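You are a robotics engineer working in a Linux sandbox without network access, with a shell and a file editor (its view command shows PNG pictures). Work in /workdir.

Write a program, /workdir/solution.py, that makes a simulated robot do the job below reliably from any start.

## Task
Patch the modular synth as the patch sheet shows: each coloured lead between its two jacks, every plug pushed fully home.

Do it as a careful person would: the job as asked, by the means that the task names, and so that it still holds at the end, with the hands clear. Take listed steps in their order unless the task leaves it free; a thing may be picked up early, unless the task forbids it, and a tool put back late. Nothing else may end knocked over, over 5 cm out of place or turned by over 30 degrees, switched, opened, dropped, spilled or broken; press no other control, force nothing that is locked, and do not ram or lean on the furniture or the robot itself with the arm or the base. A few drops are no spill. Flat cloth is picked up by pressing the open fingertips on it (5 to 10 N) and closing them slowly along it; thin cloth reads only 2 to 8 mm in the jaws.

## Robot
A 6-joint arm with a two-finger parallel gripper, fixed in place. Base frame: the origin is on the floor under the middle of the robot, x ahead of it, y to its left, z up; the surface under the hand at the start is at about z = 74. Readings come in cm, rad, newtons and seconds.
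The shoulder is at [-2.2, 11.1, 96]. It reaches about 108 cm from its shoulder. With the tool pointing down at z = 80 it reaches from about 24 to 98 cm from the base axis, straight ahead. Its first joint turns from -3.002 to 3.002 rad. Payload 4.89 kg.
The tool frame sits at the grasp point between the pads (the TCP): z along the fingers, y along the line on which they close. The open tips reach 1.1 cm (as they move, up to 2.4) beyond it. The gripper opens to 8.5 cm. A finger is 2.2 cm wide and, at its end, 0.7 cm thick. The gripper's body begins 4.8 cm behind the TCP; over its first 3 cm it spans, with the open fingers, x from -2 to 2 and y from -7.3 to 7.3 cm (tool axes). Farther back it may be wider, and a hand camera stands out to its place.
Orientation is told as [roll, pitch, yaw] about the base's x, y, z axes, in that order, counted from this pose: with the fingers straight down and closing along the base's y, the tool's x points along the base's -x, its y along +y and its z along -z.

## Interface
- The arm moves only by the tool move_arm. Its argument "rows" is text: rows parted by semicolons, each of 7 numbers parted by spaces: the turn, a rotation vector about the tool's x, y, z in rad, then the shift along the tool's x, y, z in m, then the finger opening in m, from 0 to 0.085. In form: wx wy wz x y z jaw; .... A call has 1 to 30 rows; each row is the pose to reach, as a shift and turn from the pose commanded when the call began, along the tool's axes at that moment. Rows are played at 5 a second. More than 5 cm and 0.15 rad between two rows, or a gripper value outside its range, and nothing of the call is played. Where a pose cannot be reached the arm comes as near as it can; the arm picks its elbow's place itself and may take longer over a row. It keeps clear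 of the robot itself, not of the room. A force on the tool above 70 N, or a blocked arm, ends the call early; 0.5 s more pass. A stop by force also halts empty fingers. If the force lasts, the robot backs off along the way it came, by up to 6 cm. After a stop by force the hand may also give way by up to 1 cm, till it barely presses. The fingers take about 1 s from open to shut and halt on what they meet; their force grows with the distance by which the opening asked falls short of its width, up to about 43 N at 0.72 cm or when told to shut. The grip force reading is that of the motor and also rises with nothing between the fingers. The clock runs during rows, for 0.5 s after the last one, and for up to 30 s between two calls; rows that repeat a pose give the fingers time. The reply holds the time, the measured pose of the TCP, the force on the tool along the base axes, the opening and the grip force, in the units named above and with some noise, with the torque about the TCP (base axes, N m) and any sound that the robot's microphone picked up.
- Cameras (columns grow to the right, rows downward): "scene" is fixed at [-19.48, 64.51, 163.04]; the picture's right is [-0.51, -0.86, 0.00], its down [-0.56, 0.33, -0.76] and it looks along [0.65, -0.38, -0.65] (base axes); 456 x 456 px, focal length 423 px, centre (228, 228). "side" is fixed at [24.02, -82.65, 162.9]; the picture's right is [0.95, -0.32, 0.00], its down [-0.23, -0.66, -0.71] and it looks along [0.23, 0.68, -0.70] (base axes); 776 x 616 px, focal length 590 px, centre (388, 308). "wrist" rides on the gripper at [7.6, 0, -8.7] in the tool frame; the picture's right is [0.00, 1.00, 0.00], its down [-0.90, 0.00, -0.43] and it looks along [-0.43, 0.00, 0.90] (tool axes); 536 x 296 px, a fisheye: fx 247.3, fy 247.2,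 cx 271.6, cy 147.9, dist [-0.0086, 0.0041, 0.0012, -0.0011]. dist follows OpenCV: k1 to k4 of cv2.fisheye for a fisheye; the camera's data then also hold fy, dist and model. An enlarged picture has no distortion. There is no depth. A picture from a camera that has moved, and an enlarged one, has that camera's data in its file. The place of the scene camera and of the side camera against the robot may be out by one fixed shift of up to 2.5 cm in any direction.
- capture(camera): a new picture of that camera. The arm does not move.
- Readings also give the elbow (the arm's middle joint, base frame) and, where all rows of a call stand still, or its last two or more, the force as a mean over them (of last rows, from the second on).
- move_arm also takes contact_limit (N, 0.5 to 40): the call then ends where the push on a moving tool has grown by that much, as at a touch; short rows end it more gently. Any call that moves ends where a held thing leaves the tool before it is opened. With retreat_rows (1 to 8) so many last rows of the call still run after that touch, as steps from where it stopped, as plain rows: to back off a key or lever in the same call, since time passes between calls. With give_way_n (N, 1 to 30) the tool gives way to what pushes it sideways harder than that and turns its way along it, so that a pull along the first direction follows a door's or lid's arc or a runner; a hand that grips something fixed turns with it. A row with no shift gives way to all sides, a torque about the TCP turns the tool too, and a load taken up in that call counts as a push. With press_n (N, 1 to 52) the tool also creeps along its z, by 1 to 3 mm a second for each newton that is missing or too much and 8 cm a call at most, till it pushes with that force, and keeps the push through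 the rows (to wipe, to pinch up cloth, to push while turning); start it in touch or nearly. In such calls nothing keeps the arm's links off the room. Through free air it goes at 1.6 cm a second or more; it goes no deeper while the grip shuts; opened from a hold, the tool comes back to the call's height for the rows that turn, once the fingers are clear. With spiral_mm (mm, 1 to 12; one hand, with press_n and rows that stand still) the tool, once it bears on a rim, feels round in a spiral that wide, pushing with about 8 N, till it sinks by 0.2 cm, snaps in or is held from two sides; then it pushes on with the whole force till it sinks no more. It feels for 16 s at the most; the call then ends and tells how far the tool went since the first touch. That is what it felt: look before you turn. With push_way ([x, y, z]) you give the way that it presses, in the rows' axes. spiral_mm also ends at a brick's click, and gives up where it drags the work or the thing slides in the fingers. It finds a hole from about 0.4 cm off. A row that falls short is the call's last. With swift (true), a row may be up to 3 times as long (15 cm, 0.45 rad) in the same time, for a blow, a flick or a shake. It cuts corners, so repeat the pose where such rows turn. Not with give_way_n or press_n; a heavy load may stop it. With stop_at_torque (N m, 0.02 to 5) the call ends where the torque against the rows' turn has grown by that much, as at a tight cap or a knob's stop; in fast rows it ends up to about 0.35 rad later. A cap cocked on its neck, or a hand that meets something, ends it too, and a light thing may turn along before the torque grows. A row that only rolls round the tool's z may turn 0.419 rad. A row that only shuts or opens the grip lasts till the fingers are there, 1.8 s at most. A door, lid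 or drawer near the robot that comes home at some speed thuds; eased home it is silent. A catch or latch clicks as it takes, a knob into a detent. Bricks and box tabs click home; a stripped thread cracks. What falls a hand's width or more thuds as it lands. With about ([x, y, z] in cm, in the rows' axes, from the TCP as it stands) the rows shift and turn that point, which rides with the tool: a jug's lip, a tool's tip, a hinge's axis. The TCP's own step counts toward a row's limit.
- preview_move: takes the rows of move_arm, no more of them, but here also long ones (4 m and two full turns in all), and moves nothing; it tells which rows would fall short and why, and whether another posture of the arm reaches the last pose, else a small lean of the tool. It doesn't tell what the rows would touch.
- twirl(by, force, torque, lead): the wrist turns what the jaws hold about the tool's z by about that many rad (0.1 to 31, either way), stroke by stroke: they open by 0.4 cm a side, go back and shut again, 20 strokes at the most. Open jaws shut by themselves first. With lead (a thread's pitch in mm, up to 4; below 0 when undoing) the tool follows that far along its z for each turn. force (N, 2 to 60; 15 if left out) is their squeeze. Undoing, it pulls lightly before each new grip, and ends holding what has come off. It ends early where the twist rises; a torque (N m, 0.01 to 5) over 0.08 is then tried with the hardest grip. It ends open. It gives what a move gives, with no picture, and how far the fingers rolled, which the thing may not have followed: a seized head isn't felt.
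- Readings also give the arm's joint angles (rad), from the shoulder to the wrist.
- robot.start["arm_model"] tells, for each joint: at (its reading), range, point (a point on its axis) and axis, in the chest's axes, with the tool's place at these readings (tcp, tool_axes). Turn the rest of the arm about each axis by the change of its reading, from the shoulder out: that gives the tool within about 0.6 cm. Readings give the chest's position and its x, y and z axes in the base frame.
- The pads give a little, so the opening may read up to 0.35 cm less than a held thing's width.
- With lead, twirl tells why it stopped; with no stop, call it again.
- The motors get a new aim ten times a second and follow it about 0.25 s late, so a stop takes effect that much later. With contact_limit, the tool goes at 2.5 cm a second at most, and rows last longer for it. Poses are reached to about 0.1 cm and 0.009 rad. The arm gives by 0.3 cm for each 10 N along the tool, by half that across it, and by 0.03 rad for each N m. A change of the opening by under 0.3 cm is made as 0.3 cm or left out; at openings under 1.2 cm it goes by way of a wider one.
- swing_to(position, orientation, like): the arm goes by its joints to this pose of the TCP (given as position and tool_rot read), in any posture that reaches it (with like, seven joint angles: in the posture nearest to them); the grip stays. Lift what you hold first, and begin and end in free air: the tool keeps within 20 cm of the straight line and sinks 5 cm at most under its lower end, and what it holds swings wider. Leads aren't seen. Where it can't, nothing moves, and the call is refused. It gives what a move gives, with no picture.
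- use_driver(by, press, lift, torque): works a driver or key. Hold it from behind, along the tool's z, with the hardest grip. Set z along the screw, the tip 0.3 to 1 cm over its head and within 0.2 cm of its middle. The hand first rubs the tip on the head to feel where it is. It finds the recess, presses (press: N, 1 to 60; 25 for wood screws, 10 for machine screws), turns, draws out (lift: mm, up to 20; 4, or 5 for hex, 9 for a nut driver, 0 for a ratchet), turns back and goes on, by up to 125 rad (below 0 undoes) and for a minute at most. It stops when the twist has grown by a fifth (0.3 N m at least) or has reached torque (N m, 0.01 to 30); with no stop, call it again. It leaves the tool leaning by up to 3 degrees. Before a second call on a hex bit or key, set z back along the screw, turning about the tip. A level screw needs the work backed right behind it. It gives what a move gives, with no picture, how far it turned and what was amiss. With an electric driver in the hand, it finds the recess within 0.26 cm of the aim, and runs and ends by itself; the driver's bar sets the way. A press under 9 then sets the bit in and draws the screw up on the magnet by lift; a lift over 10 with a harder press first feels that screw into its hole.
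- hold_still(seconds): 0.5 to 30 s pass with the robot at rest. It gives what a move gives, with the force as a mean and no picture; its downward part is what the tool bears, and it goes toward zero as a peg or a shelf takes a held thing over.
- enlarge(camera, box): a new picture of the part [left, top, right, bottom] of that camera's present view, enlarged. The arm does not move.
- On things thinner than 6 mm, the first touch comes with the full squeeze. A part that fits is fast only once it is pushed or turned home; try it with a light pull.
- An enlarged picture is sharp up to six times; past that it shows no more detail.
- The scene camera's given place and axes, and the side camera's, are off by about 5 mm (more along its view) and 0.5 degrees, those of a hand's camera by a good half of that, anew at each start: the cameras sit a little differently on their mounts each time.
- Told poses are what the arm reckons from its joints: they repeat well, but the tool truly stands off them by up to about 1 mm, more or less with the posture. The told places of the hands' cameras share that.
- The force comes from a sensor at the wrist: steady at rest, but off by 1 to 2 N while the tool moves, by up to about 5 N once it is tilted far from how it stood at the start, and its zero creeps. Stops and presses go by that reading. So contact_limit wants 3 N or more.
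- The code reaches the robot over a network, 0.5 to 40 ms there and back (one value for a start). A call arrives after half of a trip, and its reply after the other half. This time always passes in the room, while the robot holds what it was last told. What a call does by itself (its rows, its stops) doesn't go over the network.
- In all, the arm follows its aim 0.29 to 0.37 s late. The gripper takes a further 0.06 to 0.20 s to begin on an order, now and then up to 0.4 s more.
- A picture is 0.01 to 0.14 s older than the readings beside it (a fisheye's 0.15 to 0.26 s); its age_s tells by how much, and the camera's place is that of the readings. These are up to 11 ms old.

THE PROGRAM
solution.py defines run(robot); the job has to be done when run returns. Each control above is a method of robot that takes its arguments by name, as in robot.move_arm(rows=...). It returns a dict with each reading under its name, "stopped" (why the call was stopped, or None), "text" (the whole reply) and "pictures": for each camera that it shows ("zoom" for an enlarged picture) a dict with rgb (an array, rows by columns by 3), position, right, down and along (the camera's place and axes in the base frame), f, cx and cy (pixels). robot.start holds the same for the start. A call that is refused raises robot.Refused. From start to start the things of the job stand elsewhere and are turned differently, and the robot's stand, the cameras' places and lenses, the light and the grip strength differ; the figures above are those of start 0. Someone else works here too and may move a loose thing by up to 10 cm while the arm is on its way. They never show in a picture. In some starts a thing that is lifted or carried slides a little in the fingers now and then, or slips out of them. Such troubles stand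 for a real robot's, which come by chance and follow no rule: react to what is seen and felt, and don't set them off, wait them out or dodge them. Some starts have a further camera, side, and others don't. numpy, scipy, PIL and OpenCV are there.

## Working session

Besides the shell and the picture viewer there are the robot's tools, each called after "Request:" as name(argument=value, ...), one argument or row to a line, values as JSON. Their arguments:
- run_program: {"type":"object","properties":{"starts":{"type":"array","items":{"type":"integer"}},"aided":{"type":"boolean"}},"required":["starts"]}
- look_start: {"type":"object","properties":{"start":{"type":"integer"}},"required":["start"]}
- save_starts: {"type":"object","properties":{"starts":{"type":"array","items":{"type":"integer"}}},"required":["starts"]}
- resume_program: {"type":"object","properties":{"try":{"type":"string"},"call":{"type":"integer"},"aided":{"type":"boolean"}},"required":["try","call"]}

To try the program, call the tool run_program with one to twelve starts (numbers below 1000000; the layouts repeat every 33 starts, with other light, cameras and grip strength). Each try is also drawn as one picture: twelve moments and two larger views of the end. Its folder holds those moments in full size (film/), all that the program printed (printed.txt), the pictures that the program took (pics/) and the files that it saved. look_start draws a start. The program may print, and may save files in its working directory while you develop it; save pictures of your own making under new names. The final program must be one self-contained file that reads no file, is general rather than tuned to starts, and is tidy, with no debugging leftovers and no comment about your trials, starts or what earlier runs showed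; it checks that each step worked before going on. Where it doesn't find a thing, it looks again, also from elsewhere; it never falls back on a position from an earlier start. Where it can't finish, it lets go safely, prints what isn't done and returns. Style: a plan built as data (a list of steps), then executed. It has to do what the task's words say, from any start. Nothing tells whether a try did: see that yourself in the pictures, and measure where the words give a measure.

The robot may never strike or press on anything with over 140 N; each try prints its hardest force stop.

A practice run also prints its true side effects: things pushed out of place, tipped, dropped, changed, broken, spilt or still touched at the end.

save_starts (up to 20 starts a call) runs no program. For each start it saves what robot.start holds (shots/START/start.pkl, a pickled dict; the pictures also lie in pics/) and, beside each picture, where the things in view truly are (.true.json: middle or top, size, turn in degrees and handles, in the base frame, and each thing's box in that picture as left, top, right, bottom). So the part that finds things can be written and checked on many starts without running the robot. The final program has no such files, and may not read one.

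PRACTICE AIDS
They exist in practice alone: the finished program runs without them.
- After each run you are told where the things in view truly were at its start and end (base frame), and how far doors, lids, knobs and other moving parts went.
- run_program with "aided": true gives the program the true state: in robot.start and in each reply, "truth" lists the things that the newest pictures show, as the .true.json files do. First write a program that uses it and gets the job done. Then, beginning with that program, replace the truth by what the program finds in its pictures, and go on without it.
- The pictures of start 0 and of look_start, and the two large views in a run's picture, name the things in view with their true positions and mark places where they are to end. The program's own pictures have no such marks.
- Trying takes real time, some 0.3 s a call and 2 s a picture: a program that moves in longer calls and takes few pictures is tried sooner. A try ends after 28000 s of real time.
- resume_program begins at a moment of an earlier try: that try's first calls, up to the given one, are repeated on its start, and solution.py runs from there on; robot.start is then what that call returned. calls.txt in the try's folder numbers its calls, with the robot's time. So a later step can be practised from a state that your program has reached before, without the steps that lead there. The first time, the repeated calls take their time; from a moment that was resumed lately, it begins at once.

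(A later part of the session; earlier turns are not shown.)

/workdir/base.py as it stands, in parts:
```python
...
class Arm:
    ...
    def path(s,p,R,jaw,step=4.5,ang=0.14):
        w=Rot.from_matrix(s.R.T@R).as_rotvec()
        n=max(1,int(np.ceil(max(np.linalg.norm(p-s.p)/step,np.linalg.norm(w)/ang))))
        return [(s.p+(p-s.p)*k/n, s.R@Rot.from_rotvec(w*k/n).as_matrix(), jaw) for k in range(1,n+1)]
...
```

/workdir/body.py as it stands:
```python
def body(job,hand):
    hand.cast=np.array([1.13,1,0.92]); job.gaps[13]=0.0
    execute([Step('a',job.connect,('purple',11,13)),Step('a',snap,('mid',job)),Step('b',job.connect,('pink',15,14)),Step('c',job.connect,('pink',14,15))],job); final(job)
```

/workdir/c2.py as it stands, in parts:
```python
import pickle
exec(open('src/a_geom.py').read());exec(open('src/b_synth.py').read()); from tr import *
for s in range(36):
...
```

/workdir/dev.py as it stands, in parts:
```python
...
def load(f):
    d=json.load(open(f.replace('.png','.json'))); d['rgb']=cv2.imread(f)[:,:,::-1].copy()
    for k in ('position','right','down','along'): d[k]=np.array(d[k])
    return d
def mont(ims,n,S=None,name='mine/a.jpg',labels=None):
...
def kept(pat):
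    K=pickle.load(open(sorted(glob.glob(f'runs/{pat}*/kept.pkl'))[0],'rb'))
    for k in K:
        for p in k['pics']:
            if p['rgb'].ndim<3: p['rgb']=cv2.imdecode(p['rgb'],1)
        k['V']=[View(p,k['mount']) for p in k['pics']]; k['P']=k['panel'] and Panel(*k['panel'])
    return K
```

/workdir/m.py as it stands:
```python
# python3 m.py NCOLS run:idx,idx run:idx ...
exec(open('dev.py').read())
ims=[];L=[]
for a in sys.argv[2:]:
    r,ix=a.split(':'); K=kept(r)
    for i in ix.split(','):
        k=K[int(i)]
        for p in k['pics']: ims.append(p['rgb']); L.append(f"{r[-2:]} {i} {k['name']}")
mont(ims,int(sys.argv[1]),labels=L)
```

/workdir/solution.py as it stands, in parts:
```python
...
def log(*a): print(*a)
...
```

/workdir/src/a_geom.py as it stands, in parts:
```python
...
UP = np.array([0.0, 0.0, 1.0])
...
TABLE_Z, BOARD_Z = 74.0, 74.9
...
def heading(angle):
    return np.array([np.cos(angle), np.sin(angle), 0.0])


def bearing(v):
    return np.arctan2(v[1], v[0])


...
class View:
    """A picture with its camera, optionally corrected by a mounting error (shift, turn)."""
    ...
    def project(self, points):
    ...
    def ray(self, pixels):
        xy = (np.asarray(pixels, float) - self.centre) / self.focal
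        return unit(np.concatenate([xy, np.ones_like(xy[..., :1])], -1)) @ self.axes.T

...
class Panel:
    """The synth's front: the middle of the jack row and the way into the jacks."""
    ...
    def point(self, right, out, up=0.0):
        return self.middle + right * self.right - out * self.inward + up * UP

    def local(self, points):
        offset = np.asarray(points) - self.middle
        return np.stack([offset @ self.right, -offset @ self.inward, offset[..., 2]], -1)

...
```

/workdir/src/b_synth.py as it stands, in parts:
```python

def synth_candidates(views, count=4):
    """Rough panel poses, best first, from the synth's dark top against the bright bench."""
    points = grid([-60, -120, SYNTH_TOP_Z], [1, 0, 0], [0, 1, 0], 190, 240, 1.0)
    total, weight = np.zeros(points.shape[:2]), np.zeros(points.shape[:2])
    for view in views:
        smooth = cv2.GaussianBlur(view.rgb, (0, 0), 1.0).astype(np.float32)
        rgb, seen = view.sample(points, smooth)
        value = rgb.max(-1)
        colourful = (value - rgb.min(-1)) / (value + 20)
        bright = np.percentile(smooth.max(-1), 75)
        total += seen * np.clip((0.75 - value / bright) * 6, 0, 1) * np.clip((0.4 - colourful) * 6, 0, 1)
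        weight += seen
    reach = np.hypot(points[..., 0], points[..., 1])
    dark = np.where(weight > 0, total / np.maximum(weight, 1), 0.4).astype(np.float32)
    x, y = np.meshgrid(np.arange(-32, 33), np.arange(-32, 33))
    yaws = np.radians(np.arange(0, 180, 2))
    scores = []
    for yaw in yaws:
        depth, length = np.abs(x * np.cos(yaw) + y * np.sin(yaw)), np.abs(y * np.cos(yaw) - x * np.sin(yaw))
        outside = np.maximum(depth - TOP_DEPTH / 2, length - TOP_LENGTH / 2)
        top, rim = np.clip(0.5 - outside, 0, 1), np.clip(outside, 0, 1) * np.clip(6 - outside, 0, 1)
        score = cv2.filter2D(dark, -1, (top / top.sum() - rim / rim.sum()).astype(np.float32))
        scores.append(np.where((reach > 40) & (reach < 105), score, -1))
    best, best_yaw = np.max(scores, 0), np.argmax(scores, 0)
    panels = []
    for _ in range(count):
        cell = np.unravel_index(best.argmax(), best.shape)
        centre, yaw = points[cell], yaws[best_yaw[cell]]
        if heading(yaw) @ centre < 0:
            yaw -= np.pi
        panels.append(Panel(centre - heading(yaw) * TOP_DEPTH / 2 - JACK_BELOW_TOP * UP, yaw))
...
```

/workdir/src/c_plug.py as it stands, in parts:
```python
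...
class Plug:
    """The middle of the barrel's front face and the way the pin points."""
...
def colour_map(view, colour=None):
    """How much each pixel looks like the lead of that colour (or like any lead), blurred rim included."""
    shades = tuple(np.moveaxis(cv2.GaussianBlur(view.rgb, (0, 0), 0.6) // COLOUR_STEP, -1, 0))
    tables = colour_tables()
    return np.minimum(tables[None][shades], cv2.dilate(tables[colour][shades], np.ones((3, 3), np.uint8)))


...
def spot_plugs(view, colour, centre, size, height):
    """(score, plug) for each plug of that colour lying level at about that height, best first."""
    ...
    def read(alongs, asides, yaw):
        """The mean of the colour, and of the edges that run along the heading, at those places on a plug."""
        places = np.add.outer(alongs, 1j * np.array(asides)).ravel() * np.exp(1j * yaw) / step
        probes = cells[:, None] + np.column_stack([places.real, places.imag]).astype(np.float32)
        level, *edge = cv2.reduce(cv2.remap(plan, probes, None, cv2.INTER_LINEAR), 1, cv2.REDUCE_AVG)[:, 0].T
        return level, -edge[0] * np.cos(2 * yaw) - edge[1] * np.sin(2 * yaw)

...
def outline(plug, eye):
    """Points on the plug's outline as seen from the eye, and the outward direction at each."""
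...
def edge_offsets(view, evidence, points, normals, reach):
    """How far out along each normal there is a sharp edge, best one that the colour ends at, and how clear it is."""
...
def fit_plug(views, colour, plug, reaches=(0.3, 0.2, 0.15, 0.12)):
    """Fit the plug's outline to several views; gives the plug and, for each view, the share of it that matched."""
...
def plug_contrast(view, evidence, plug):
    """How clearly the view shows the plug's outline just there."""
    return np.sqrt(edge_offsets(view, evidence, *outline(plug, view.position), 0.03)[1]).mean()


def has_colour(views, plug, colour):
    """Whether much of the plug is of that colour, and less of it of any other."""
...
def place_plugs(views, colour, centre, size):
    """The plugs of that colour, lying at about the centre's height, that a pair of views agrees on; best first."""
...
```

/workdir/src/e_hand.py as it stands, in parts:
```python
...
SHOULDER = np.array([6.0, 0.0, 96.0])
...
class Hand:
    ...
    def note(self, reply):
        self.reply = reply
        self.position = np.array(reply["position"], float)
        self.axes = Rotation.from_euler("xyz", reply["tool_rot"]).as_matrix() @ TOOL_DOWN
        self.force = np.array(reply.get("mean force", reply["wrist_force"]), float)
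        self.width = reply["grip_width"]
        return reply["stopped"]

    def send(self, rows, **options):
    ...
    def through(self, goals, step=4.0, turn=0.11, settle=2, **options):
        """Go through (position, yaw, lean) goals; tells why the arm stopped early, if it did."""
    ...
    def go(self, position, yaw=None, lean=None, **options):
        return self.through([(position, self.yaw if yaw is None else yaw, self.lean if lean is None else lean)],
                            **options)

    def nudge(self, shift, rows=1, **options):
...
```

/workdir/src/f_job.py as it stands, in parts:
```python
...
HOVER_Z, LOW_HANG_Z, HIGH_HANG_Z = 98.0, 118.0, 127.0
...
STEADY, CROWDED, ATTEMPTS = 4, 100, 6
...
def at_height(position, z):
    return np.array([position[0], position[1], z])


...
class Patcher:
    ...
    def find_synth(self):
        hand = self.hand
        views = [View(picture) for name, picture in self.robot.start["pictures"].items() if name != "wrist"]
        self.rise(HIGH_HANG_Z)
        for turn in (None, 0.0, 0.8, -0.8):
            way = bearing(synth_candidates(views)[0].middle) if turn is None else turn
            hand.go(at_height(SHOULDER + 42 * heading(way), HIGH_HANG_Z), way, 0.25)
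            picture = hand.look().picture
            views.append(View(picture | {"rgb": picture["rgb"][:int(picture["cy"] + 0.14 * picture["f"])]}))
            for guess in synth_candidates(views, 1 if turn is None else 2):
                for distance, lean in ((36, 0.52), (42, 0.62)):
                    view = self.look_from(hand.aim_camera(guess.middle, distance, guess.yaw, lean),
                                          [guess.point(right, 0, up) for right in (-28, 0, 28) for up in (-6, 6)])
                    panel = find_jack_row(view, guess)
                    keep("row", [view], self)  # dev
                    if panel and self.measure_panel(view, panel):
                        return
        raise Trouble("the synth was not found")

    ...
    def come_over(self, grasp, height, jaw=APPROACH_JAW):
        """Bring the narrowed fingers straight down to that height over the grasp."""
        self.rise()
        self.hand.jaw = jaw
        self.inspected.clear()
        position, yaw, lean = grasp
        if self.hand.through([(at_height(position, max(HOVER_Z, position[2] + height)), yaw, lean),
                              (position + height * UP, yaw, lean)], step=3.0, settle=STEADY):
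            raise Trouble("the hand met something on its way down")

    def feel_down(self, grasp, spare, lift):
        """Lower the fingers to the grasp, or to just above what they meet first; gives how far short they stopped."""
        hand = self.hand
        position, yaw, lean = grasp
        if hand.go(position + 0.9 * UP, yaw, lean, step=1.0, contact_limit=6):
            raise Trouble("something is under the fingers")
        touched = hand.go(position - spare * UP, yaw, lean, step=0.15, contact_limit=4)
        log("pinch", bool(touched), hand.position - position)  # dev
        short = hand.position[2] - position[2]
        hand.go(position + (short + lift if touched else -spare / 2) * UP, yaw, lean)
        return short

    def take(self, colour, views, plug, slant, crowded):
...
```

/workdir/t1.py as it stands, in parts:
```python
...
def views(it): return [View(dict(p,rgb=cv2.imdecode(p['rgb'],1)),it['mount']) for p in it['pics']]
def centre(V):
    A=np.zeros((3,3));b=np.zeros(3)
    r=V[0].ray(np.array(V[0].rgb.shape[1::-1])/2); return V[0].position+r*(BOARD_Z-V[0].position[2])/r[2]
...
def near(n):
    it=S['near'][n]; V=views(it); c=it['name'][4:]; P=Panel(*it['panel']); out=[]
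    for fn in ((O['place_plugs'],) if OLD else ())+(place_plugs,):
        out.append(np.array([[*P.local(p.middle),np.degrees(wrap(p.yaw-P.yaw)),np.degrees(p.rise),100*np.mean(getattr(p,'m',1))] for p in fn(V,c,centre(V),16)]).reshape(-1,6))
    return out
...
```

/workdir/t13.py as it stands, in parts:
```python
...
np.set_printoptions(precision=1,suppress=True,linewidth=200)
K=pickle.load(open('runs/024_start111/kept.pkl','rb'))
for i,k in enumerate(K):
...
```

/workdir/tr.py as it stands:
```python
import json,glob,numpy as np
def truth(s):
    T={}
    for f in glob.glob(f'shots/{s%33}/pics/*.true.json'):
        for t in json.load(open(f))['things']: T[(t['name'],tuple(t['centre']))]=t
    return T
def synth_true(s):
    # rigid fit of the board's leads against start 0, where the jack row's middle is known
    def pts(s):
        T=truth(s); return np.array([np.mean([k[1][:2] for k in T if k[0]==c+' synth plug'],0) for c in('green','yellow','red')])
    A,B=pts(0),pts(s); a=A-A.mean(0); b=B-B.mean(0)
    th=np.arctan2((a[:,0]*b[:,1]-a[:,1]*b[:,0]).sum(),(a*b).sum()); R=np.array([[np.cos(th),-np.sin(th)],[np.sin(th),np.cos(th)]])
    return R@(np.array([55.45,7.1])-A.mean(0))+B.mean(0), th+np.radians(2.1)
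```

```bash
cd /workdir && sed -n 120,279p src/c_plug.py; python3 m.py 4 024_start111:71,72,78
```

```text
    sight = unit(plug.middle - eye)
    side = unit(np.cross(plug.axis, sight))
    ahead = unit(np.cross(sight, side))
    barrel = np.linspace(-0.25, 0.25 - BARREL_LENGTH, 8)
    sleeve = np.linspace(0.35, 0.85, 3)
    along = np.concatenate([barrel, -BARREL_LENGTH - sleeve * SLEEVE_LENGTH])
    radii = np.concatenate([np.full(8, BARREL_RADIUS), np.interp(sleeve, [0, 1], SLEEVE_RADII)])
    points = [plug.at(along) + sign * radii[:, None] * side for sign in (1, -1)]
    normals = [np.tile(sign * side, (len(along), 1)) for sign in (1, -1)]
    bulge = np.cross(side, plug.axis)
    bulge *= np.sign(bulge @ ahead)
    across = np.array([-0.7, -0.6, -0.5, 0.5, 0.6, 0.7])[:, None]
    points.append(plug.face + BARREL_RADIUS * (across * side + np.sqrt(1 - across ** 2) * bulge))
    normals.append(np.tile(ahead, (len(across), 1)))
    return np.vstack(points), np.vstack(normals)


def edge_offsets(view, evidence, points, normals, reach):
    """How far out along each normal there is a sharp edge, best one that the colour ends at, and how clear it is."""
    step = 0.015
    offsets = np.arange(-reach - 0.2, reach + 0.2, step)
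    probes = points[:, None] + offsets[None, :, None] * normals[:, None]
    tints = view.sample(probes)[0] @ CONTRASTS

    def slope(profile, blur):
        return ndimage.gaussian_filter1d(profile, blur / step, axis=1, order=1) * blur / step * np.sqrt(2 * np.pi)

    fine, coarse = (np.linalg.norm(slope(tints, blur), axis=2) for blur in (0.035, 0.1))
    sharp = np.maximum(fine - 0.35 * coarse, 0)
    ending = np.maximum(-slope(view.sample(probes, evidence)[0], 0.06), 0)
    strength = sharp / (sharp + 15) * (0.4 + ending) * (np.abs(offsets) <= reach)
    peak = (strength * (1 - 0.3 * np.abs(offsets) / reach)).argmax(1)
    weight = (sharp * (np.abs(offsets - offsets[peak, None]) < 0.08)) ** 3
    return (weight * offsets).sum(1) / (weight.sum(1) + 1e-12), strength.max(1)


def fit_plug(views, colour, plug, reaches=(0.3, 0.2, 0.15, 0.12)):
    """Fit the plug's outline to several views; gives the plug and, for each view, the share of it that matched."""
    maps = [colour_map(view, colour) for view in views]
    for reach in reaches:
        side = unit(np.cross(UP, plug.axis))
        lift = np.cross(plug.axis, side)
        edges = []
        for view, evidence in zip(views, maps):
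            points, normals = outline(plug, view.position)
            offsets, clarity = edge_offsets(view, evidence, points, normals, reach)
            edges.append((view.position, unit(points + offsets[:, None] * normals - view.position), normals, clarity > 0.1))

        def moved(x):
            axis = unit(plug.axis + x[3] * side + x[4] * lift)
            return Plug(plug.middle + x[:3] + axis * BARREL_LENGTH / 2, axis)

        def misses(x):
            parts = []
            for eye, rays, normals, clear in edges:
                points = outline(moved(x), eye)[0] - eye
                parts.append(((points - rays * (points * rays).sum(1)[:, None]) * normals).sum(1) * clear)
            return np.array(parts)

        change = least_squares(lambda x: np.append(misses(x), x * [0.02, 0.02, 0.02, 0.05, 0.05]), np.zeros(5),
                               loss="cauchy", f_scale=reach / 5).x
        matched = (np.abs(misses(change)) < 0.06) & [edge[3] for edge in edges]
        plug = moved(change)
    return plug, matched.mean(1)


def plug_contrast(view, evidence, plug):
    """How clearly the view shows the plug's outline just there."""
    return np.sqrt(edge_offsets(view, evidence, *outline(plug, view.position), 0.03)[1]).mean()


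def has_colour(views, plug, colour):
    """Whether much of the plug is of that colour, and less of it of any other."""
    shades = []
    for view in views:
        points, normals = outline(plug, view.position)
        shades.append(view.sample(np.stack([points - depth * normals for depth in (0.12, 0.25, 0.4)]))[0])
    shades = tuple(np.reshape(shades, (-1, 3)).T // COLOUR_STEP)
    shares = {name: colour_tables()[name][shades].mean() for name in COLOURS}
    return shares[colour] >= max(0.12, *shares.values())


def place_plugs(views, colour, centre, size):
    """The plugs of that colour, lying at about the centre's height, that a pair of views agrees on; best first."""
    maps = [colour_map(view, colour) for view in views]
    guesses = [(score, first, guess) for first, view in enumerate(views)
               for score, guess in spot_plugs(view, colour, centre, size, centre[2])[:4] if score > 0.17]
    fits = []
    for _, first, guess in sorted(guesses, key=lambda entry: -entry[0])[:6]:
        eye, sight = views[first].position, guess.face - views[first].position
        trials = [Plug(eye + sight * (z - eye[2]) / sight[2], guess.axis) for z in centre[2] + np.arange(-1.4, 4, 0.2)]
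        guess = max(trials, key=lambda trial: plug_contrast(views[first - 1], maps[first - 1], trial))
        fits.append(fit_plug(views, colour, guess))
    plugs = []
    for plug, matches in sorted(fits, key=lambda fit: -fit[1].mean()):
        new = all(np.linalg.norm(plug.middle - other.middle) > 0.9 and np.linalg.norm(
            np.cross(plug.middle - other.middle, other.axis)) > 0.6 for other in plugs)
        if matches.mean() > 0.86 and new and plug.middle[2] > TABLE_Z and has_colour(views, plug, colour):
            plug.m = matches  # dev
            plugs.append(plug)
    return plugs


def jack_gap(views, colour, jack, inward):
    """How far the plug of that colour in the jack stands out from the panel; None if there is none."""
    fits = []
    for out in (0.06, 0.35, 0.65, 1.0):
        plug, matches = fit_plug(views, colour, Plug(jack - out * inward, inward), (0.2, 0.13, 0.1))
        gap = (jack - plug.face) @ inward
        if np.linalg.norm(plug.face + gap * inward - jack) < 0.5 and matches.mean() > 0.8:
            fits.append((matches.mean() - 0.15 * (gap < -0.08), gap, plug))
    _, gap, plug = max(fits, key=lambda fit: fit[0], default=(0, None, None))
    return gap if fits and has_colour(views, plug, colour) else None


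def plug_ends(view, colour, plug):
    """Where along its supposed axis a view from behind shows the barrel's face and the sleeve's end, or None."""
    step, ahead = 0.02, 1.4
    side = unit(np.cross(plug.axis, plug.middle - view.position))
    top = np.cross(plug.axis, side)
    evidence = colour_map(view, colour)
    along = ahead - np.arange(0, 6.6, step)
    body, _ = view.sample(grid(plug.at(ahead) - 0.6 * side, side, -plug.axis, 1.2, 6.6, step), evidence)
    crest, _ = view.sample(grid(plug.at(ahead) + BARREL_RADIUS * top - 0.1 * side, side, -plug.axis, 0.2, 6.6, step),
                           evidence)
    window = np.concatenate([np.ones(8), [0], -np.ones(8)]) / 8
    begins = np.convolve(crest.mean(1), window, "same") * (along > -1.2)
    widths = (body > 0.5).sum(1) * step
    narrows = -np.convolve(widths, window, "same") * (np.abs(widths - CABLE_RADIUS - SLEEVE_RADII[1]) < 0.1)
    face = along[begins.argmax()]
    narrows *= np.abs(along - face + BARREL_LENGTH + SLEEVE_LENGTH) < 0.7
    narrows[-10:] = 0
    if begins.max() < 0.25:
        return None
    return plug.at(face) + BARREL_RADIUS * top, plug.at(along[narrows.argmax()]) if narrows.max() > 0.06 else None


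def lead_points(views, colour, centre, half):
    """Points in space where all the views show the lead of that colour (or any lead)."""
    maps = [colour_map(view, colour) for view in views]
    found = []
    for z in np.arange(TABLE_Z + 0.1, SYNTH_TOP_Z + 2, 0.2):
        points = grid([centre[0] - half, centre[1] - half, z], [1, 0, 0], [0, 1, 0], 2 * half, 2 * half, 0.15)
        levels = [np.multiply(*view.sample(points, evidence)) for view, evidence in zip(views, maps)]
        found.append(points[np.min(levels, 0) > 0.5])
    return np.vstack(found)


def cable_pieces(points):
    """(middle, heading) of the straight and level pieces of a cable, from points on it."""
    tree, pieces = cKDTree(points), []
    for seed in points[np.unique(np.round(points / 0.7), axis=0, return_index=True)[1]]:
        near = points[tree.query_ball_point(seed, 1.5)]
        if len(near) >= 20:
            spread, directions = np.linalg.eigh(np.cov(near.T))
            way = directions[:, 2]
            aside = np.std(near @ unit(np.cross(UP, way) + 1e-9))
            if spread[2] > 0.45 and aside < 0.17 and np.std(near[:, 2]) < 0.55 and abs(way[2]) < 0.45:
                pieces.append((near.mean(0), bearing(way)))
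    return pieces
```

View /workdir/mine/a.jpg

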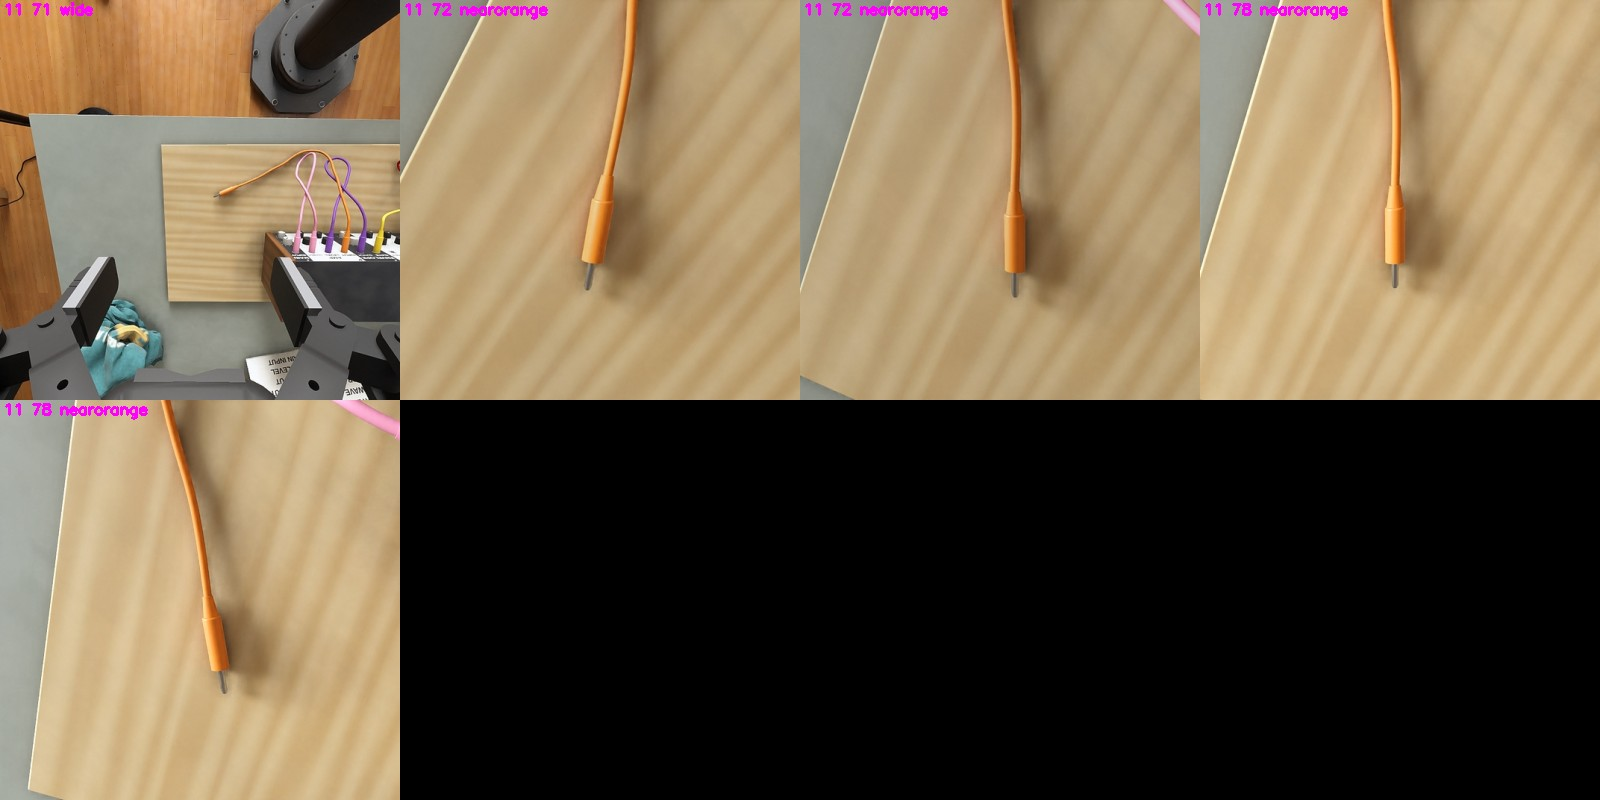

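```bash
cd /workdir && cat > t18.py <<'EOF'
exec(open('dev.py').read())
K=kept('024_start111')
for i in (72,78):
    k=K[i]; views=k['V']; P=k['P']; colour='orange'; centre=at_height(P.point(30.6,8.7),BOARD_Z); size=16
    maps=[colour_map(v,colour) for v in views]
    for first,view in enumerate(views):
        for score,guess in spot_plugs(view,colour,centre,size,centre[2])[:4]:
            eye, sight = views[first].position, guess.face - views[first].position
            trials = [Plug(eye + sight * (z - eye[2]) / sight[2], guess.axis) for z in centre[2] + np.arange(-1.4, 4, 0.2)]
            g = max(trials, key=lambda trial: plug_contrast(views[first - 1], maps[first - 1], trial))
            p,m=fit_plug(views,colour,g)
            print(i,first,round(score,2),np.round(P.local(guess.middle),2),round(np.degrees(guess.yaw-P.yaw)),'z',round(g.face[2],2),'->',np.round(P.local(p.middle),2),np.round(np.degrees([p.yaw-P.yaw,p.rise])),m,has_colour(views,p,colour))
EOF
python3 t18.py
```

```text
72 0 0.52 [30.66  8.31 -9.74] -66 z 75.9 -> [30.33  8.6  -8.47] [-65.   5.] [0.42857143 1.        ] True
72 0 0.32 [29.64  8.74 -9.74] 104 z 75.5 -> [29.58  8.91 -9.22] [103.   3.] [0.42857143 0.39285714] True
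72 0 0.23 [31.75  7.82 -9.74] -61 z 75.3 -> [31.56  7.93 -9.14] [-62.  -2.] [0.39285714 0.53571429] True
72 0 0.17 [28.6   9.51 -9.74] 124 z 75.7 -> [28.81  9.66 -9.31] [124.  -0.] [0.5        0.53571429] True
72 1 0.61 [30.89  8.42 -9.74] -66 z 74.9 -> [30.7   8.51 -9.82] [-65.  -4.] [1.  0.5] True
72 1 0.35 [29.69  8.91 -9.74] 104 z 75.3 -> [29.6   8.87 -9.39] [105.  16.] [0.46428571 0.39285714] True
72 1 0.29 [31.8   8.1  -9.74] -71 z 74.9 -> [ 32.21   7.9  -10.3 ] [-68. -35.] [0.46428571 0.46428571] True
72 1 0.18 [28.89  9.57 -9.74] 124 z 75.1 -> [28.8   9.66 -9.29] [123.  -0.] [0.5 0.5] True
78 0 0.73 [30.72  8.48 -9.74] -66 z 75.5 -> [30.61  8.66 -9.35] [-66.  -0.] [1.         0.96428571] True
78 0 0.36 [29.63  8.96 -9.74] 114 z 75.3 -> [29.66  9.03 -9.37] [108.  -2.] [0.64285714 0.53571429] True
78 0 0.3 [31.86  8.04 -9.74] -66 z 75.3 -> [30.61  8.66 -9.35] [-66.  -0.] [1.         0.96428571] True
78 0 0.19 [23.81 11.57 -9.74] 109 z 74.3 -> [24.13 11.21 -9.96] [110.   8.] [0.14285714 0.28571429] True
78 1 0.68 [30.88  8.65 -9.74] -66 z 75.3 -> [30.61  8.66 -9.35] [-66.  -0.] [1.         0.96428571] True
78 1 0.38 [29.74  9.08 -9.74] 114 z 75.1 -> [29.66  9.03 -9.37] [108.  -2.] [0.67857143 0.53571429] True
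78 1 0.31 [31.86  8.04 -9.74] -61 z 75.1 -> [31.77  8.09 -9.46] [-60.  -4.] [0.57142857 0.46428571] True
78 1 0.19 [28.83  9.29 -9.74] 104 z 75.1 -> [28.66  9.31 -9.53] [103.  -9.] [0.53571429 0.46428571] True
```

```bash
cd /workdir && cat > t19.py <<'EOF'
exec(open('dev.py').read())
import time,os
if not os.path.exists('mine/near.pkl'):
    S=[]
    for r in sorted(glob.glob('runs/024_*')+glob.glob('runs/02[01]_*')):
        try: K=kept(r[5:]+'/../'+r[5:]) if False else None
        except: pass
        if not os.path.exists(r+'/kept.pkl'): continue
        for i,k in enumerate(pickle.load(open(r+'/kept.pkl','rb'))):
            if k['name'].startswith('near') and r.startswith('runs/024'): S.append((r,i,k))
    pickle.dump(S,open('mine/near.pkl','wb'))
S=pickle.load(open('mine/near.pkl','rb'))
def variant(views,maps,guesses,colour,centre,step,reach):
    fits=[]
    for _, first, guess in guesses:
        eye, sight = views[first].position, guess.face - views[first].position
        trials = [Plug(eye + sight * (z - eye[2]) / sight[2], guess.axis) for z in centre[2] + np.arange(-1.4, 4, step)]
        v,e=views[first-1],maps[first-1]
        guess = max(trials, key=lambda t: np.sqrt(edge_offsets(v, e, *outline(t, v.position), reach)[1]).mean())
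        fits.append(fit_plug(views, colour, guess))
    good=[(p,m) for p,m in fits if m.mean()>0.86 and has_colour(views,p,colour)]
    U=[]
    for p,m in good:
        if all(np.linalg.norm(p.middle-q.middle)>0.9 for q in U): U.append(p)
    return len(U),[int(m.mean()>0.86) for p,m in fits[:2]]
tot={}
for r,i,k in S[int(sys.argv[1])::2]:
    for p in k['pics']: p['rgb']=cv2.imdecode(p['rgb'],1)
    views=[View(p,k['mount']) for p in k['pics']]; colour=k['name'][4:]
    v=views[0]; ray=v.ray(np.array(v.rgb.shape[1::-1])/2); centre=v.position+ray*(BOARD_Z-v.position[2])/ray[2]
    maps=[colour_map(v,colour) for v in views]
    guesses = sorted([(score, first, guess) for first, view in enumerate(views) for score, guess in spot_plugs(view, colour, centre, 16, centre[2])[:4] if score > 0.17],key=lambda e:-e[0])[:4]
    out=[variant(views,maps,guesses,colour,centre,*a) for a in ((0.2,0.03),(0.1,0.03),(0.2,0.08),(0.15,0.06))]
    for j,o in enumerate(out): tot[j]=tot.get(j,0)+np.array([o[0],sum(o[1])])
    if len(set(map(str,out)))>1: print(r,i,colour,out,flush=True)
print(tot)
EOF
python3 -c "
exec(open('t19.py').read().split('S=pickle.load')[0])"; (python3 t19.py 0 > mine/o0.txt & python3 t19.py 1 > mine/o1.txt; wait); cat mine/o0.txt mine/o1.txt
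```

```text
{0: array([155, 156]), 1: array([155, 156]), 2: array([155, 156]), 3: array([155, 156])}
runs/024_start82 72 orange [(0, [0, 0]), (1, [1, 1]), (1, [1, 0]), (1, [1, 0])]
{0: array([ 77, 153]), 1: array([ 78, 155]), 2: array([ 78, 154]), 3: array([ 78, 154])}
```

```bash
cd /workdir && sed -i 's/np.arange(-1.4, 4, 0.2)\]/np.arange(-1.4, 4, 0.1)]/' t18.py src/c_plug.py && python3 t18.py | head -8 && python3 - <<'EOF'
import re
def sub(f,a,b):
    s=open(f).read(); assert s.count(a)==1,(f,a,s.count(a)); open(f,'w').write(s.replace(a,b))
sub('src/b_synth.py',"dark = np.where(weight > 0, total / np.maximum(weight, 1), 0.4).astype(np.float32)","dark = ((total + 0.4) / (weight + 1)).astype(np.float32)")
sub('src/b_synth.py',"(reach > 40) & (reach < 105)","(reach > 46) & (reach < 105)")
sub('src/e_hand.py','''        return self.through([(position, self.yaw if yaw is None else yaw, self.lean if lean is None else lean)],
                            **options)
''','''        """Go to one pose, swerving outward where the arm would meet the robot's own body."""
        goal = position, self.yaw if yaw is None else yaw, self.lean if lean is None else lean
        stopped = self.through([goal], **options)
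        for _ in range(3):
            if stopped and "robot's body" in self.reply["text"]:
                detour = self.position + 10 * heading(bearing(self.position - SHOULDER))
                stopped = self.through([(detour, self.yaw, self.lean), goal], **options)
        return stopped
''')
sub('src/e_hand.py','''        return reply["stopped"]
''','''        if reply["stopped"] and "contact" not in reply["stopped"]: log("STOP", self.robot.calls, reply["stopped"][:200], self.position)  # dev
        return reply["stopped"]
''')
sub('src/f_job.py','''        for turn in (None, 0.0, 0.8, -0.8):
            way = bearing(synth_candidates(views)[0].middle) if turn is None else turn
            hand.go(at_height(SHOULDER + 42 * heading(way), HIGH_HANG_Z), way, 0.25)
''','''        likeliest = np.clip(bearing(synth_candidates(views, 1)[0].middle - SHOULDER), -0.85, 0.85)
        for way, count in ((likeliest, 1), (0.0, 2), (0.8, 3), (-0.8, 4)):
            hand.go(at_height(SHOULDER + 44 * heading(way), HIGH_HANG_Z), way, 0.25)
''')
sub('src/f_job.py',"synth_candidates(views, 1 if turn is None else 2)","synth_candidates(views, count)")
sub('src/b_synth.py',"def synth_candidates(views, count=4):","def synth_candidates(views, count):")
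sub('src/f_job.py','''        if self.hand.through([(at_height(position, max(HOVER_Z, position[2] + height)), yaw, lean),
                              (position + height * UP, yaw, lean)], step=3.0, settle=STEADY):
''','''        if (self.hand.go(at_height(position, max(HOVER_Z, position[2] + height)), yaw, lean, step=3.0, settle=1)
                or self.hand.go(position + height * UP, yaw, lean, step=3.0, settle=STEADY)):
''')
sub('src/f_job.py','''        touched = hand.go(position - spare * UP, yaw, lean, step=0.15, contact_limit=4)
        log("pinch", bool(touched), hand.position - position)  # dev
        short = hand.position[2] - position[2]
        hand.go(position + (short + lift if touched else -spare / 2) * UP, yaw, lean)
''','''        hand.go(position - spare * UP, yaw, lean, step=0.15, contact_limit=4)
        log("pinch", bool(hand.reply["stopped"]), hand.position - position, hand.force)  # dev
        short = hand.position[2] - position[2]
        hand.go(position + max(short + lift, -spare / 2) * UP, yaw, lean)
        log("eased", hand.position - position, hand.force)  # dev
''')
EOF
grep -h SHORT runs/024_start119/log.txt | head -2 | cut -c1-700; grep -h "raked\|rake " runs/0*/log.txt | head -3 | cut -c1-250
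```

```text
72 0 0.52 [30.66  8.31 -9.74] -66 z 75.8 -> [30.33  8.6  -8.46] [-65.   5.] [0.42857143 1.        ] True
72 0 0.32 [29.64  8.74 -9.74] 104 z 75.5 -> [29.58  8.91 -9.22] [103.   3.] [0.42857143 0.39285714] True
72 0 0.23 [31.75  7.82 -9.74] -61 z 75.3 -> [31.56  7.93 -9.14] [-62.  -2.] [0.39285714 0.53571429] True
72 0 0.17 [28.6   9.51 -9.74] 124 z 75.7 -> [28.81  9.66 -9.31] [124.  -0.] [0.5        0.53571429] True
72 1 0.61 [30.89  8.42 -9.74] -66 z 74.9 -> [30.7   8.51 -9.82] [-65.  -4.] [1.  0.5] True
72 1 0.35 [29.69  8.91 -9.74] 104 z 75.3 -> [29.6   8.87 -9.39] [105.  16.] [0.46428571 0.39285714] True
72 1 0.29 [31.8   8.1  -9.74] -71 z 75.0 -> [ 32.22   7.89 -10.32] [-68. -35.] [0.5        0.46428571] True
72 1 0.18 [28.89  9.57 -9.74] 124 z 75.1 -> [28.8   9.66 -9.29] [123.  -0.] [0.5 0.5] True
SHORT [4.23 43.32 126.95] [-1.33 41.36 127.00] clock: 4.7
SHORT [4.43 43.25 126.87] [33.01 36.59 101.47] clock: 5.9
rake -30.00 None [0.05 -0.02 -0.28]
raked 14.41 stopped in row 5: the force on the tool changed by as much as was asked; the commanded pose now lies on the row's line, as far along as the tool got
# 68 raked 1057.30 call 504
```

```bash
cd /workdir && grep -A14 SHORT runs/024_start119/log.txt | head -18 | cut -c1-400; cat > t18b.py <<'EOF'
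exec(open('dev.py').read())
K=kept('024_start111'); colour='orange'
k=K[78]; P=k['P']; centre=at_height(P.point(30.6,8.7),BOARD_Z)
true=place_plugs(k['V'],colour,centre,16)[0]
views=K[72]['V']
p,m=fit_plug(views,colour,true); print(P.local(p.middle),m)
for v in views:
    p,m=fit_plug([v],colour,true); print(P.local(p.middle),m, plug_contrast(v,colour_map(v,colour),true))
maps=[colour_map(v,colour) for v in views]
for first,view in enumerate(views):
    score,guess=spot_plugs(view,colour,centre,16,centre[2])[0]
    eye, sight = views[first].position, guess.face - views[first].position
    print([(round(z,1),round(plug_contrast(views[first - 1], maps[first - 1],Plug(eye + sight * (z - eye[2]) / sight[2], guess.axis)),2)) for z in np.arange(74.5,76.3,0.1)])
ims=[]
for v,e in zip(views,maps):
    q=v.project(true.middle).astype(int); im=v.rgb.copy()
    for u in v.project(outline(true,v.position)[0]): cv2.circle(im,tuple(np.round(u).astype(int)),1,(0,0,255),-1)
    ims+= [im[q[1]-110:q[1]+110,q[0]-110:q[0]+110], e[q[1]-110:q[1]+110,q[0]-110:q[0]+110]]
mont(ims,4)
EOF
python3 t18b.py
```

```text
SHORT [4.23 43.32 126.95] [-1.33 41.36 127.00] clock: 4.7
position: [4.23, 43.32, 126.95]
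tool_rot: [0.004, -0.189, 1.288]
wrist_force: [0.0, 0.6, 0.2]
ft_torque: [-0.09, 0.03, -0.01]
grip_width: 8.53
grip_force: 0.0
joint angles: [1.295, -0.251, 0.0, 1.518, 1.456, 1.567, 0.009]
elbow: [2.49, -10.01, 137.21]
out of reach, approached as far as the arm can: row 10 (row 10: the arm would meet the robot's body; short by 0.5 cm and 0.035 rad)
joint
SHORT [4.43 43.25 126.87] [33.01 36.59 101.47] clock: 5.9
position: [4.43, 43.25, 126.87]
tool_rot: [-0.004, -0.192, 1.288]
wrist_force: [-0.2, 0.2, 0.5]
ft_torque: [-0.06, 0.01, -0.02]
grip_width: 8.53
grip_force: 0.1
[30.62174216  8.66632941 -9.31275824] [1.         0.89285714]
[30.58389842  8.7440705  -9.05173643] [1.] 0.6933863044478381
[ 33.50554035   9.11068626 -17.57154509] [0.78571429] 0.6828772250397612
[(np.float64(74.5), np.float64(0.23)), (np.float64(74.6), np.float64(0.22)), (np.float64(74.7), np.float64(0.22)), (np.float64(74.8), np.float64(0.25)), (np.float64(74.9), np.float64(0.28)), (np.float64(75.0), np.float64(0.27)), (np.float64(75.1), np.float64(0.33)), (np.float64(75.2), np.float64(0.39)), (np.float64(75.3), np.float64(0.47)), (np.float64(75.4), np.float64(0.46)), (np.float64(75.5), np.float64(0.35)), (np.float64(75.6), np.float64(0.18)), (np.float64(75.7), np.float64(0.49)), (np.float64(75.8), np.float64(0.53)), (np.float64(75.9), np.float64(0.52)), (np.float64(76.0), np.float64(0.39)), (np.float64(76.1), np.float64(0.1)), (np.float64(76.2), np.float64(0.07))]
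[(np.float64(74.5), np.float64(0.19)), (np.float64(74.6), np.float64(0.2)), (np.float64(74.7), np.float64(0.39)), (np.float64(74.8), np.float64(0.51)), (np.float64(74.9), np.float64(0.54)), (np.float64(75.0), np.float64(0.45)), (np.float64(75.1), np.float64(0.19)), (np.float64(75.2), np.float64(0.13)), (np.float64(75.3), np.float64(0.14)), (np.float64(75.4), np.float64(0.18)), (np.float64(75.5), np.float64(0.28)), (np.float64(75.6), np.float64(0.3)), (np.float64(75.7), np.float64(0.29)), (np.float64(75.8), np.float64(0.27)), (np.float64(75.9), np.float64(0.25)), (np.float64(76.0), np.float64(0.22)), (np.float64(76.1), np.float64(0.2)), (np.float64(76.2), np.float64(0.18))]
```

View /workdir/mine/a.jpg

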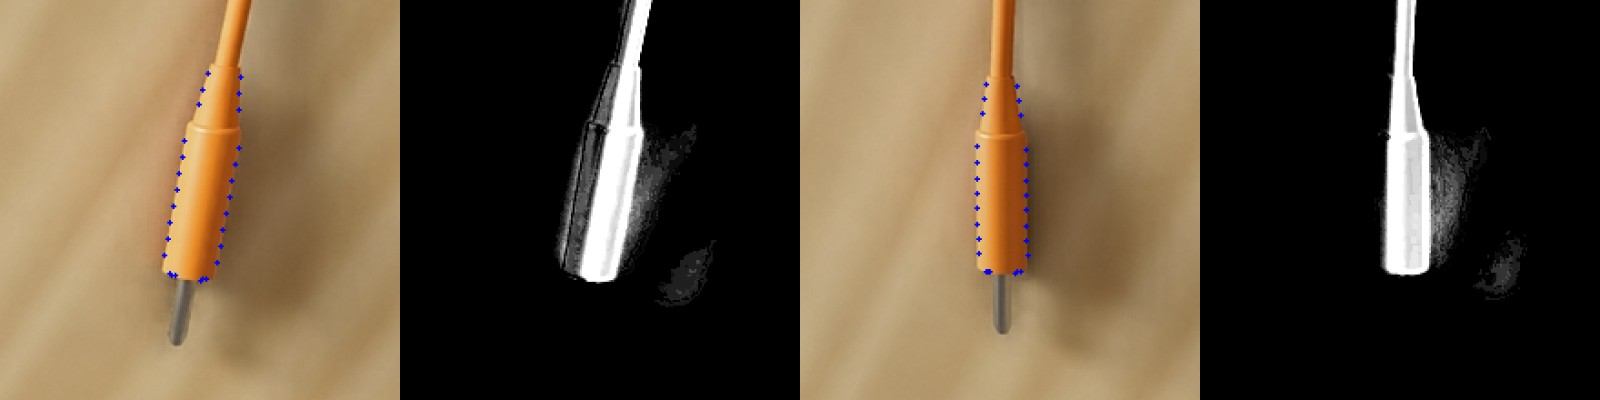

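```bash
cd /workdir && python3 - <<'EOF'
def sub(f,a,b):
    s=open(f).read(); assert s.count(a)==1,(f,a,s.count(a)); open(f,'w').write(s.replace(a,b))
sub('src/c_plug.py','''        guess = max(trials, key=lambda trial: plug_contrast(views[first - 1], maps[first - 1], trial))
        fits.append(fit_plug(views, colour, guess))
''','''        contrasts = np.array([plug_contrast(views[first - 1], maps[first - 1], trial) for trial in trials])
        peaks = np.flatnonzero(contrasts == ndimage.maximum_filter1d(contrasts, 5))
        fits += [fit_plug(views, colour, trials[peak]) for peak in peaks[np.argsort(-contrasts[peaks])[:2]]]
''')
sub('src/e_hand.py','"contact" not in reply["stopped"]','"as was asked" not in reply["stopped"]')
EOF
cat > t20.py <<'EOF'
exec(open('dev.py').read())
import time
S=pickle.load(open('mine/near.pkl','rb')); t0=time.time(); n=0; out=[]
for r,i,k in S[int(sys.argv[1])::2]:
    for p in k['pics']: p['rgb']=cv2.imdecode(p['rgb'],1)
    views=[View(p,k['mount']) for p in k['pics']]; colour=k['name'][4:]; P=Panel(*k['panel'])
    v=views[0]; ray=v.ray(np.array(v.rgb.shape[1::-1])/2); centre=v.position+ray*(BOARD_Z-v.position[2])/ray[2]
    if (r[-3:],i)==('111',72): centre=at_height(P.point(30.6,8.7),BOARD_Z)
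    pl=place_plugs(views,colour,centre,16); n+=1
    old=open(r+'/log.txt').read().split(f'# {i} near')[1].split('\n')[1]
    if len(pl)!=old.count('[[') or any(abs(p.middle[2]-75)>1 for p in pl): print(r,i,old,[(np.round(P.local(p.middle),2),p.m) for p in pl])
print(n,(time.time()-t0)/n)
EOF
(python3 t20.py 0 > mine/o0.txt & python3 t20.py 1 > mine/o1.txt; wait); cat mine/o0.txt mine/o1.txt | cut -c1-300
```

```text
79 2.352098697348486
78 2.108903175745255
```

```bash
cd /workdir && cat > t18c.py <<'EOF'
exec(open('dev.py').read())
S=pickle.load(open('mine/near.pkl','rb')); print(Counter(r for r,i,k in S))
K=kept('024_start111'); colour='orange'
k=K[72]; P=k['P']; centre=at_height(P.point(30.6,8.7),BOARD_Z)
print([(P.local(p.middle),p.m) for p in place_plugs(k['V'],colour,centre,16)])
EOF
python3 t18c.py; grep -c . runs/024_start82/log.txt; grep -A1 "^# 72 " runs/024_start82/log.txt
```

```text
Counter({'runs/024_start111': 16, 'runs/024_start91': 15, 'runs/024_start105': 14, 'runs/024_start108': 14, 'runs/024_start113': 14, 'runs/024_start114': 14, 'runs/024_start116': 14, 'runs/024_start121': 14, 'runs/024_start122': 14, 'runs/024_start125': 14, 'runs/024_start82': 14})
[]
292
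# 72 nearorange 1122.30 call 509
orange [[31.37 8.63 -9.32] [-67.47 -1.19] [1.00 0.79]]
```

```bash
cd /workdir && cat > t18d.py <<'EOF'
exec(open('dev.py').read())
K=kept('024_start111'); colour='orange'
k=K[72]; P=k['P']; centre=at_height(P.point(30.6,8.7),BOARD_Z); views=k['V']
for first,view in enumerate(views):
    score,guess=spot_plugs(view,colour,centre,16,centre[2])[0]
    eye, sight = views[first].position, guess.face - views[first].position
    for z in np.arange(75.0,75.8,0.1):
        g=Plug(eye + sight * (z - eye[2]) / sight[2], guess.axis)
        p,m=fit_plug(views,colour,g); p2,m2=fit_plug(views,colour,g,(0.2,0.15,0.12)); print(first,round(z,1),np.round(P.local(p.middle),2),np.round(m,2),np.round(P.local(p2.middle),2),np.round(m2,2))
EOF
python3 t18d.py
```

```text
0 75.0 [30.7   8.51 -9.83] [1.  0.5] [30.7   8.51 -9.82] [1.  0.5]
0 75.1 [30.62  8.67 -9.31] [1.   0.89] [30.7   8.51 -9.82] [1.  0.5]
0 75.2 [30.7   8.51 -9.83] [1.  0.5] [30.7   8.51 -9.82] [1.  0.5]
0 75.3 [30.45  8.43 -9.03] [0.5 0.5] [30.45  8.43 -9.02] [0.5 0.5]
0 75.4 [30.44  8.43 -9.02] [0.5 0.5] [30.45  8.43 -9.02] [0.5  0.54]
0 75.5 [30.45  8.43 -9.02] [0.5 0.5] [30.45  8.43 -9.03] [0.5 0.5]
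0 75.6 [30.62  8.67 -9.31] [1.   0.89] [30.41  8.56 -8.62] [0.46 0.68]
0 75.7 [30.33  8.6  -8.47] [0.43 1.  ] [30.33  8.6  -8.47] [0.43 1.  ]
1 75.0 [30.7   8.54 -9.7 ] [1.   0.36] [30.7   8.51 -9.82] [1.  0.5]
1 75.1 [30.7   8.51 -9.82] [1.  0.5] [30.7   8.51 -9.82] [1.  0.5]
1 75.2 [30.7   8.54 -9.71] [1.   0.36] [30.7   8.51 -9.82] [1.  0.5]
1 75.3 [30.7   8.51 -9.82] [1.  0.5] [30.7   8.51 -9.82] [1.  0.5]
1 75.4 [30.45  8.43 -9.02] [0.5  0.54] [30.44  8.43 -9.02] [0.5 0.5]
1 75.5 [30.44  8.43 -9.01] [0.5  0.54] [30.45  8.43 -9.01] [0.5  0.54]
1 75.6 [30.45  8.43 -9.03] [0.5 0.5] [30.45  8.43 -9.02] [0.5  0.54]
1 75.7 [30.45  8.43 -9.03] [0.5 0.5] [30.41  8.47 -8.88] [0.5  0.36]
```

```bash
cd /workdir && python3 - <<'EOF'
def sub(f,a,b):
    s=open(f).read(); assert s.count(a)==1,(f,a,s.count(a)); open(f,'w').write(s.replace(a,b))
s=open('src/c_plug.py').read()
a=s.index("        eye, sight = views[first].position, guess.face"); b=s.index("    plugs = []\n    for plug, matches in sorted(fits")
s=s[:a]+'''        eye, side = views[first].position, np.cross(UP, guess.axis)
        guess = clearest(first, [guess.face + aside * side for aside in np.arange(-0.3, 0.31, 0.05)], guess.axis)
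        sight, heights = guess.face - eye, centre[2] + np.arange(-1.4, 4, 0.1)
        guess = clearest(first - 1, [eye + sight * (z - eye[2]) / sight[2] for z in heights], guess.axis)
        fits.append(fit_plug(views, colour, guess))
'''+s[b:]
s=s.replace('''    maps = [colour_map(view, colour) for view in views]
    guesses = [(score, first''','''    maps = [colour_map(view, colour) for view in views]

    def clearest(index, faces, axis):
        return max((Plug(face, axis) for face in faces), key=lambda trial: plug_contrast(views[index], maps[index], trial))

    guesses = [(score, first''')
open('src/c_plug.py','w').write(s)
EOF
python3 t18c.py | tail -1; sed -i 's/or any(abs(p.middle\[2\]-75)>1 for p in pl)/or any(p.m.min()<0.85 for p in pl)/' t20.py; (python3 t20.py 0 > mine/o0.txt & python3 t20.py 1 > mine/o1.txt; wait); cat mine/o0.txt mine/o1.txt | cut -c1-300; head -30 c5.py | cut -c1-200; ls mine/*.pkl
```

```text
[(array([30.62178192,  8.66638475, -9.31257775]), array([1.        , 0.89285714]))]
79 1.5480655235580252
runs/024_start111 72 orange [(array([30.62,  8.67, -9.31]), array([1.        , 0.89285714]))]
runs/024_start82 72 orange [[31.37 8.63 -9.32] [-67.47 -1.19] [1.00 0.79]] [(array([31.37,  8.63, -9.32]), array([1.        , 0.78571429]))]
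78 1.2974500961792774
exec(open('c4.py').read().split("if __name__")[0])
import time
from multiprocessing import Pool
def f(s):
    p=pickle.load(open(f'runs/009_start{s}/pics.pkl','rb')); m,y,mount=p['row']['state']; panel=Panel(m,y); TP=true_plugs(s,panel); o=''; t0=time.time()
    for c in COLOURS:
        good=[0];bad=[(0,'')]
        for i,r in enumerate((-48,0,48)):
            v=View(p['sv%d'%i],mount)
            for sc,pl in spot_plugs(v,c,panel.point(r,0),64,75):
                e=min(np.linalg.norm((pl.at(-1.15)-P)[:2]) for cc,P,d in TP if cc==c)
                if e<4.5: good.append(sc)
                else: bad.append((sc,'@%d,%d'%tuple(panel.local(pl.face)[:2])))
        b=max(bad); o+=f' {c[:3]} {max(good):.2f}'+(f'/{b[0]:.2f}{b[1]}' if b[0]>0.5*max(good) else '')
    return f'{s} {o} {time.time()-t0:.0f}'
colour_tables()
with Pool(2) as p: print(*p.map(f,[1,6,10,13,18,21,25,28,32,34]),sep='\n')
mine/D.pkl
mine/let012_start2.pkl
mine/let014_start18.pkl
mine/let014_start2.pkl
mine/let014_start5.pkl
mine/near.pkl
mine/near_old.pkl
mine/set.pkl
mine/set2.pkl
mine/state_014_start2_96.pkl
mine/state_021_start82_17.pkl
mine/surv.pkl
mine/y.pkl
```

```bash
cd /workdir && cat > t21.py <<'EOF'
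exec(open('dev.py').read())
import os
def old_place(views, colour, centre, size):
    maps = [colour_map(view, colour) for view in views]
    guesses = [(score, first, guess) for first, view in enumerate(views)
               for score, guess in spot_plugs(view, colour, centre, size, centre[2])[:4] if score > 0.17]
    fits = []
    for _, first, guess in sorted(guesses, key=lambda entry: -entry[0])[:6]:
        eye, sight = views[first].position, guess.face - views[first].position
        trials = [Plug(eye + sight * (z - eye[2]) / sight[2], guess.axis) for z in centre[2] + np.arange(-1.4, 4, 0.2)]
        guess = max(trials, key=lambda trial: plug_contrast(views[first - 1], maps[first - 1], trial))
        fits.append(fit_plug(views, colour, guess))
    plugs = []
    for plug, matches in sorted(fits, key=lambda fit: -fit[1].mean()):
        new = all(np.linalg.norm(plug.middle - other.middle) > 0.9 and np.linalg.norm(
            np.cross(plug.middle - other.middle, other.axis)) > 0.6 for other in plugs)
        if matches.mean() > 0.86 and new and plug.middle[2] > TABLE_Z and has_colour(views, plug, colour):
            plug.m=matches; plugs.append(plug)
    return plugs
n=0
for r in sorted(glob.glob('runs/01[6-9]_*')+glob.glob('runs/02[01]_*'))[int(sys.argv[1])::2]:
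    if not os.path.exists(r+'/kept.pkl'): continue
    for i,k in enumerate(pickle.load(open(r+'/kept.pkl','rb'))):
        if not k['name'].startswith('near'): continue
        for p in k['pics']:
            if p['rgb'].ndim<3: p['rgb']=cv2.imdecode(p['rgb'],1)
        views=[View(p,k['mount']) for p in k['pics']]; colour=k['name'][4:]; P=Panel(*k['panel'])
        v=views[0]; ray=v.ray(np.array(v.rgb.shape[1::-1])/2); centre=v.position+ray*(BOARD_Z-v.position[2])/ray[2]
        a,b=old_place(views,colour,centre,16),place_plugs(views,colour,centre,16); n+=1
        if len(a)!=len(b): print(r,i,colour,[(np.round(P.local(p.middle),1),np.round(p.m,2)) for p in a],'|',[(np.round(P.local(p.middle),1),np.round(p.m,2)) for p in b],flush=True)
print(n)
EOF
(timeout 570 python3 t21.py 0 > mine/o0.txt & timeout 570 python3 t21.py 1 > mine/o1.txt; wait); cat mine/o0.txt mine/o1.txt | sed 's/array//g' | cut -c1-260
```

```text
191
runs/021_start36 72 orange [] | [(([31.2,  8.5, -9.3]), ([1.  , 0.96]))]
```

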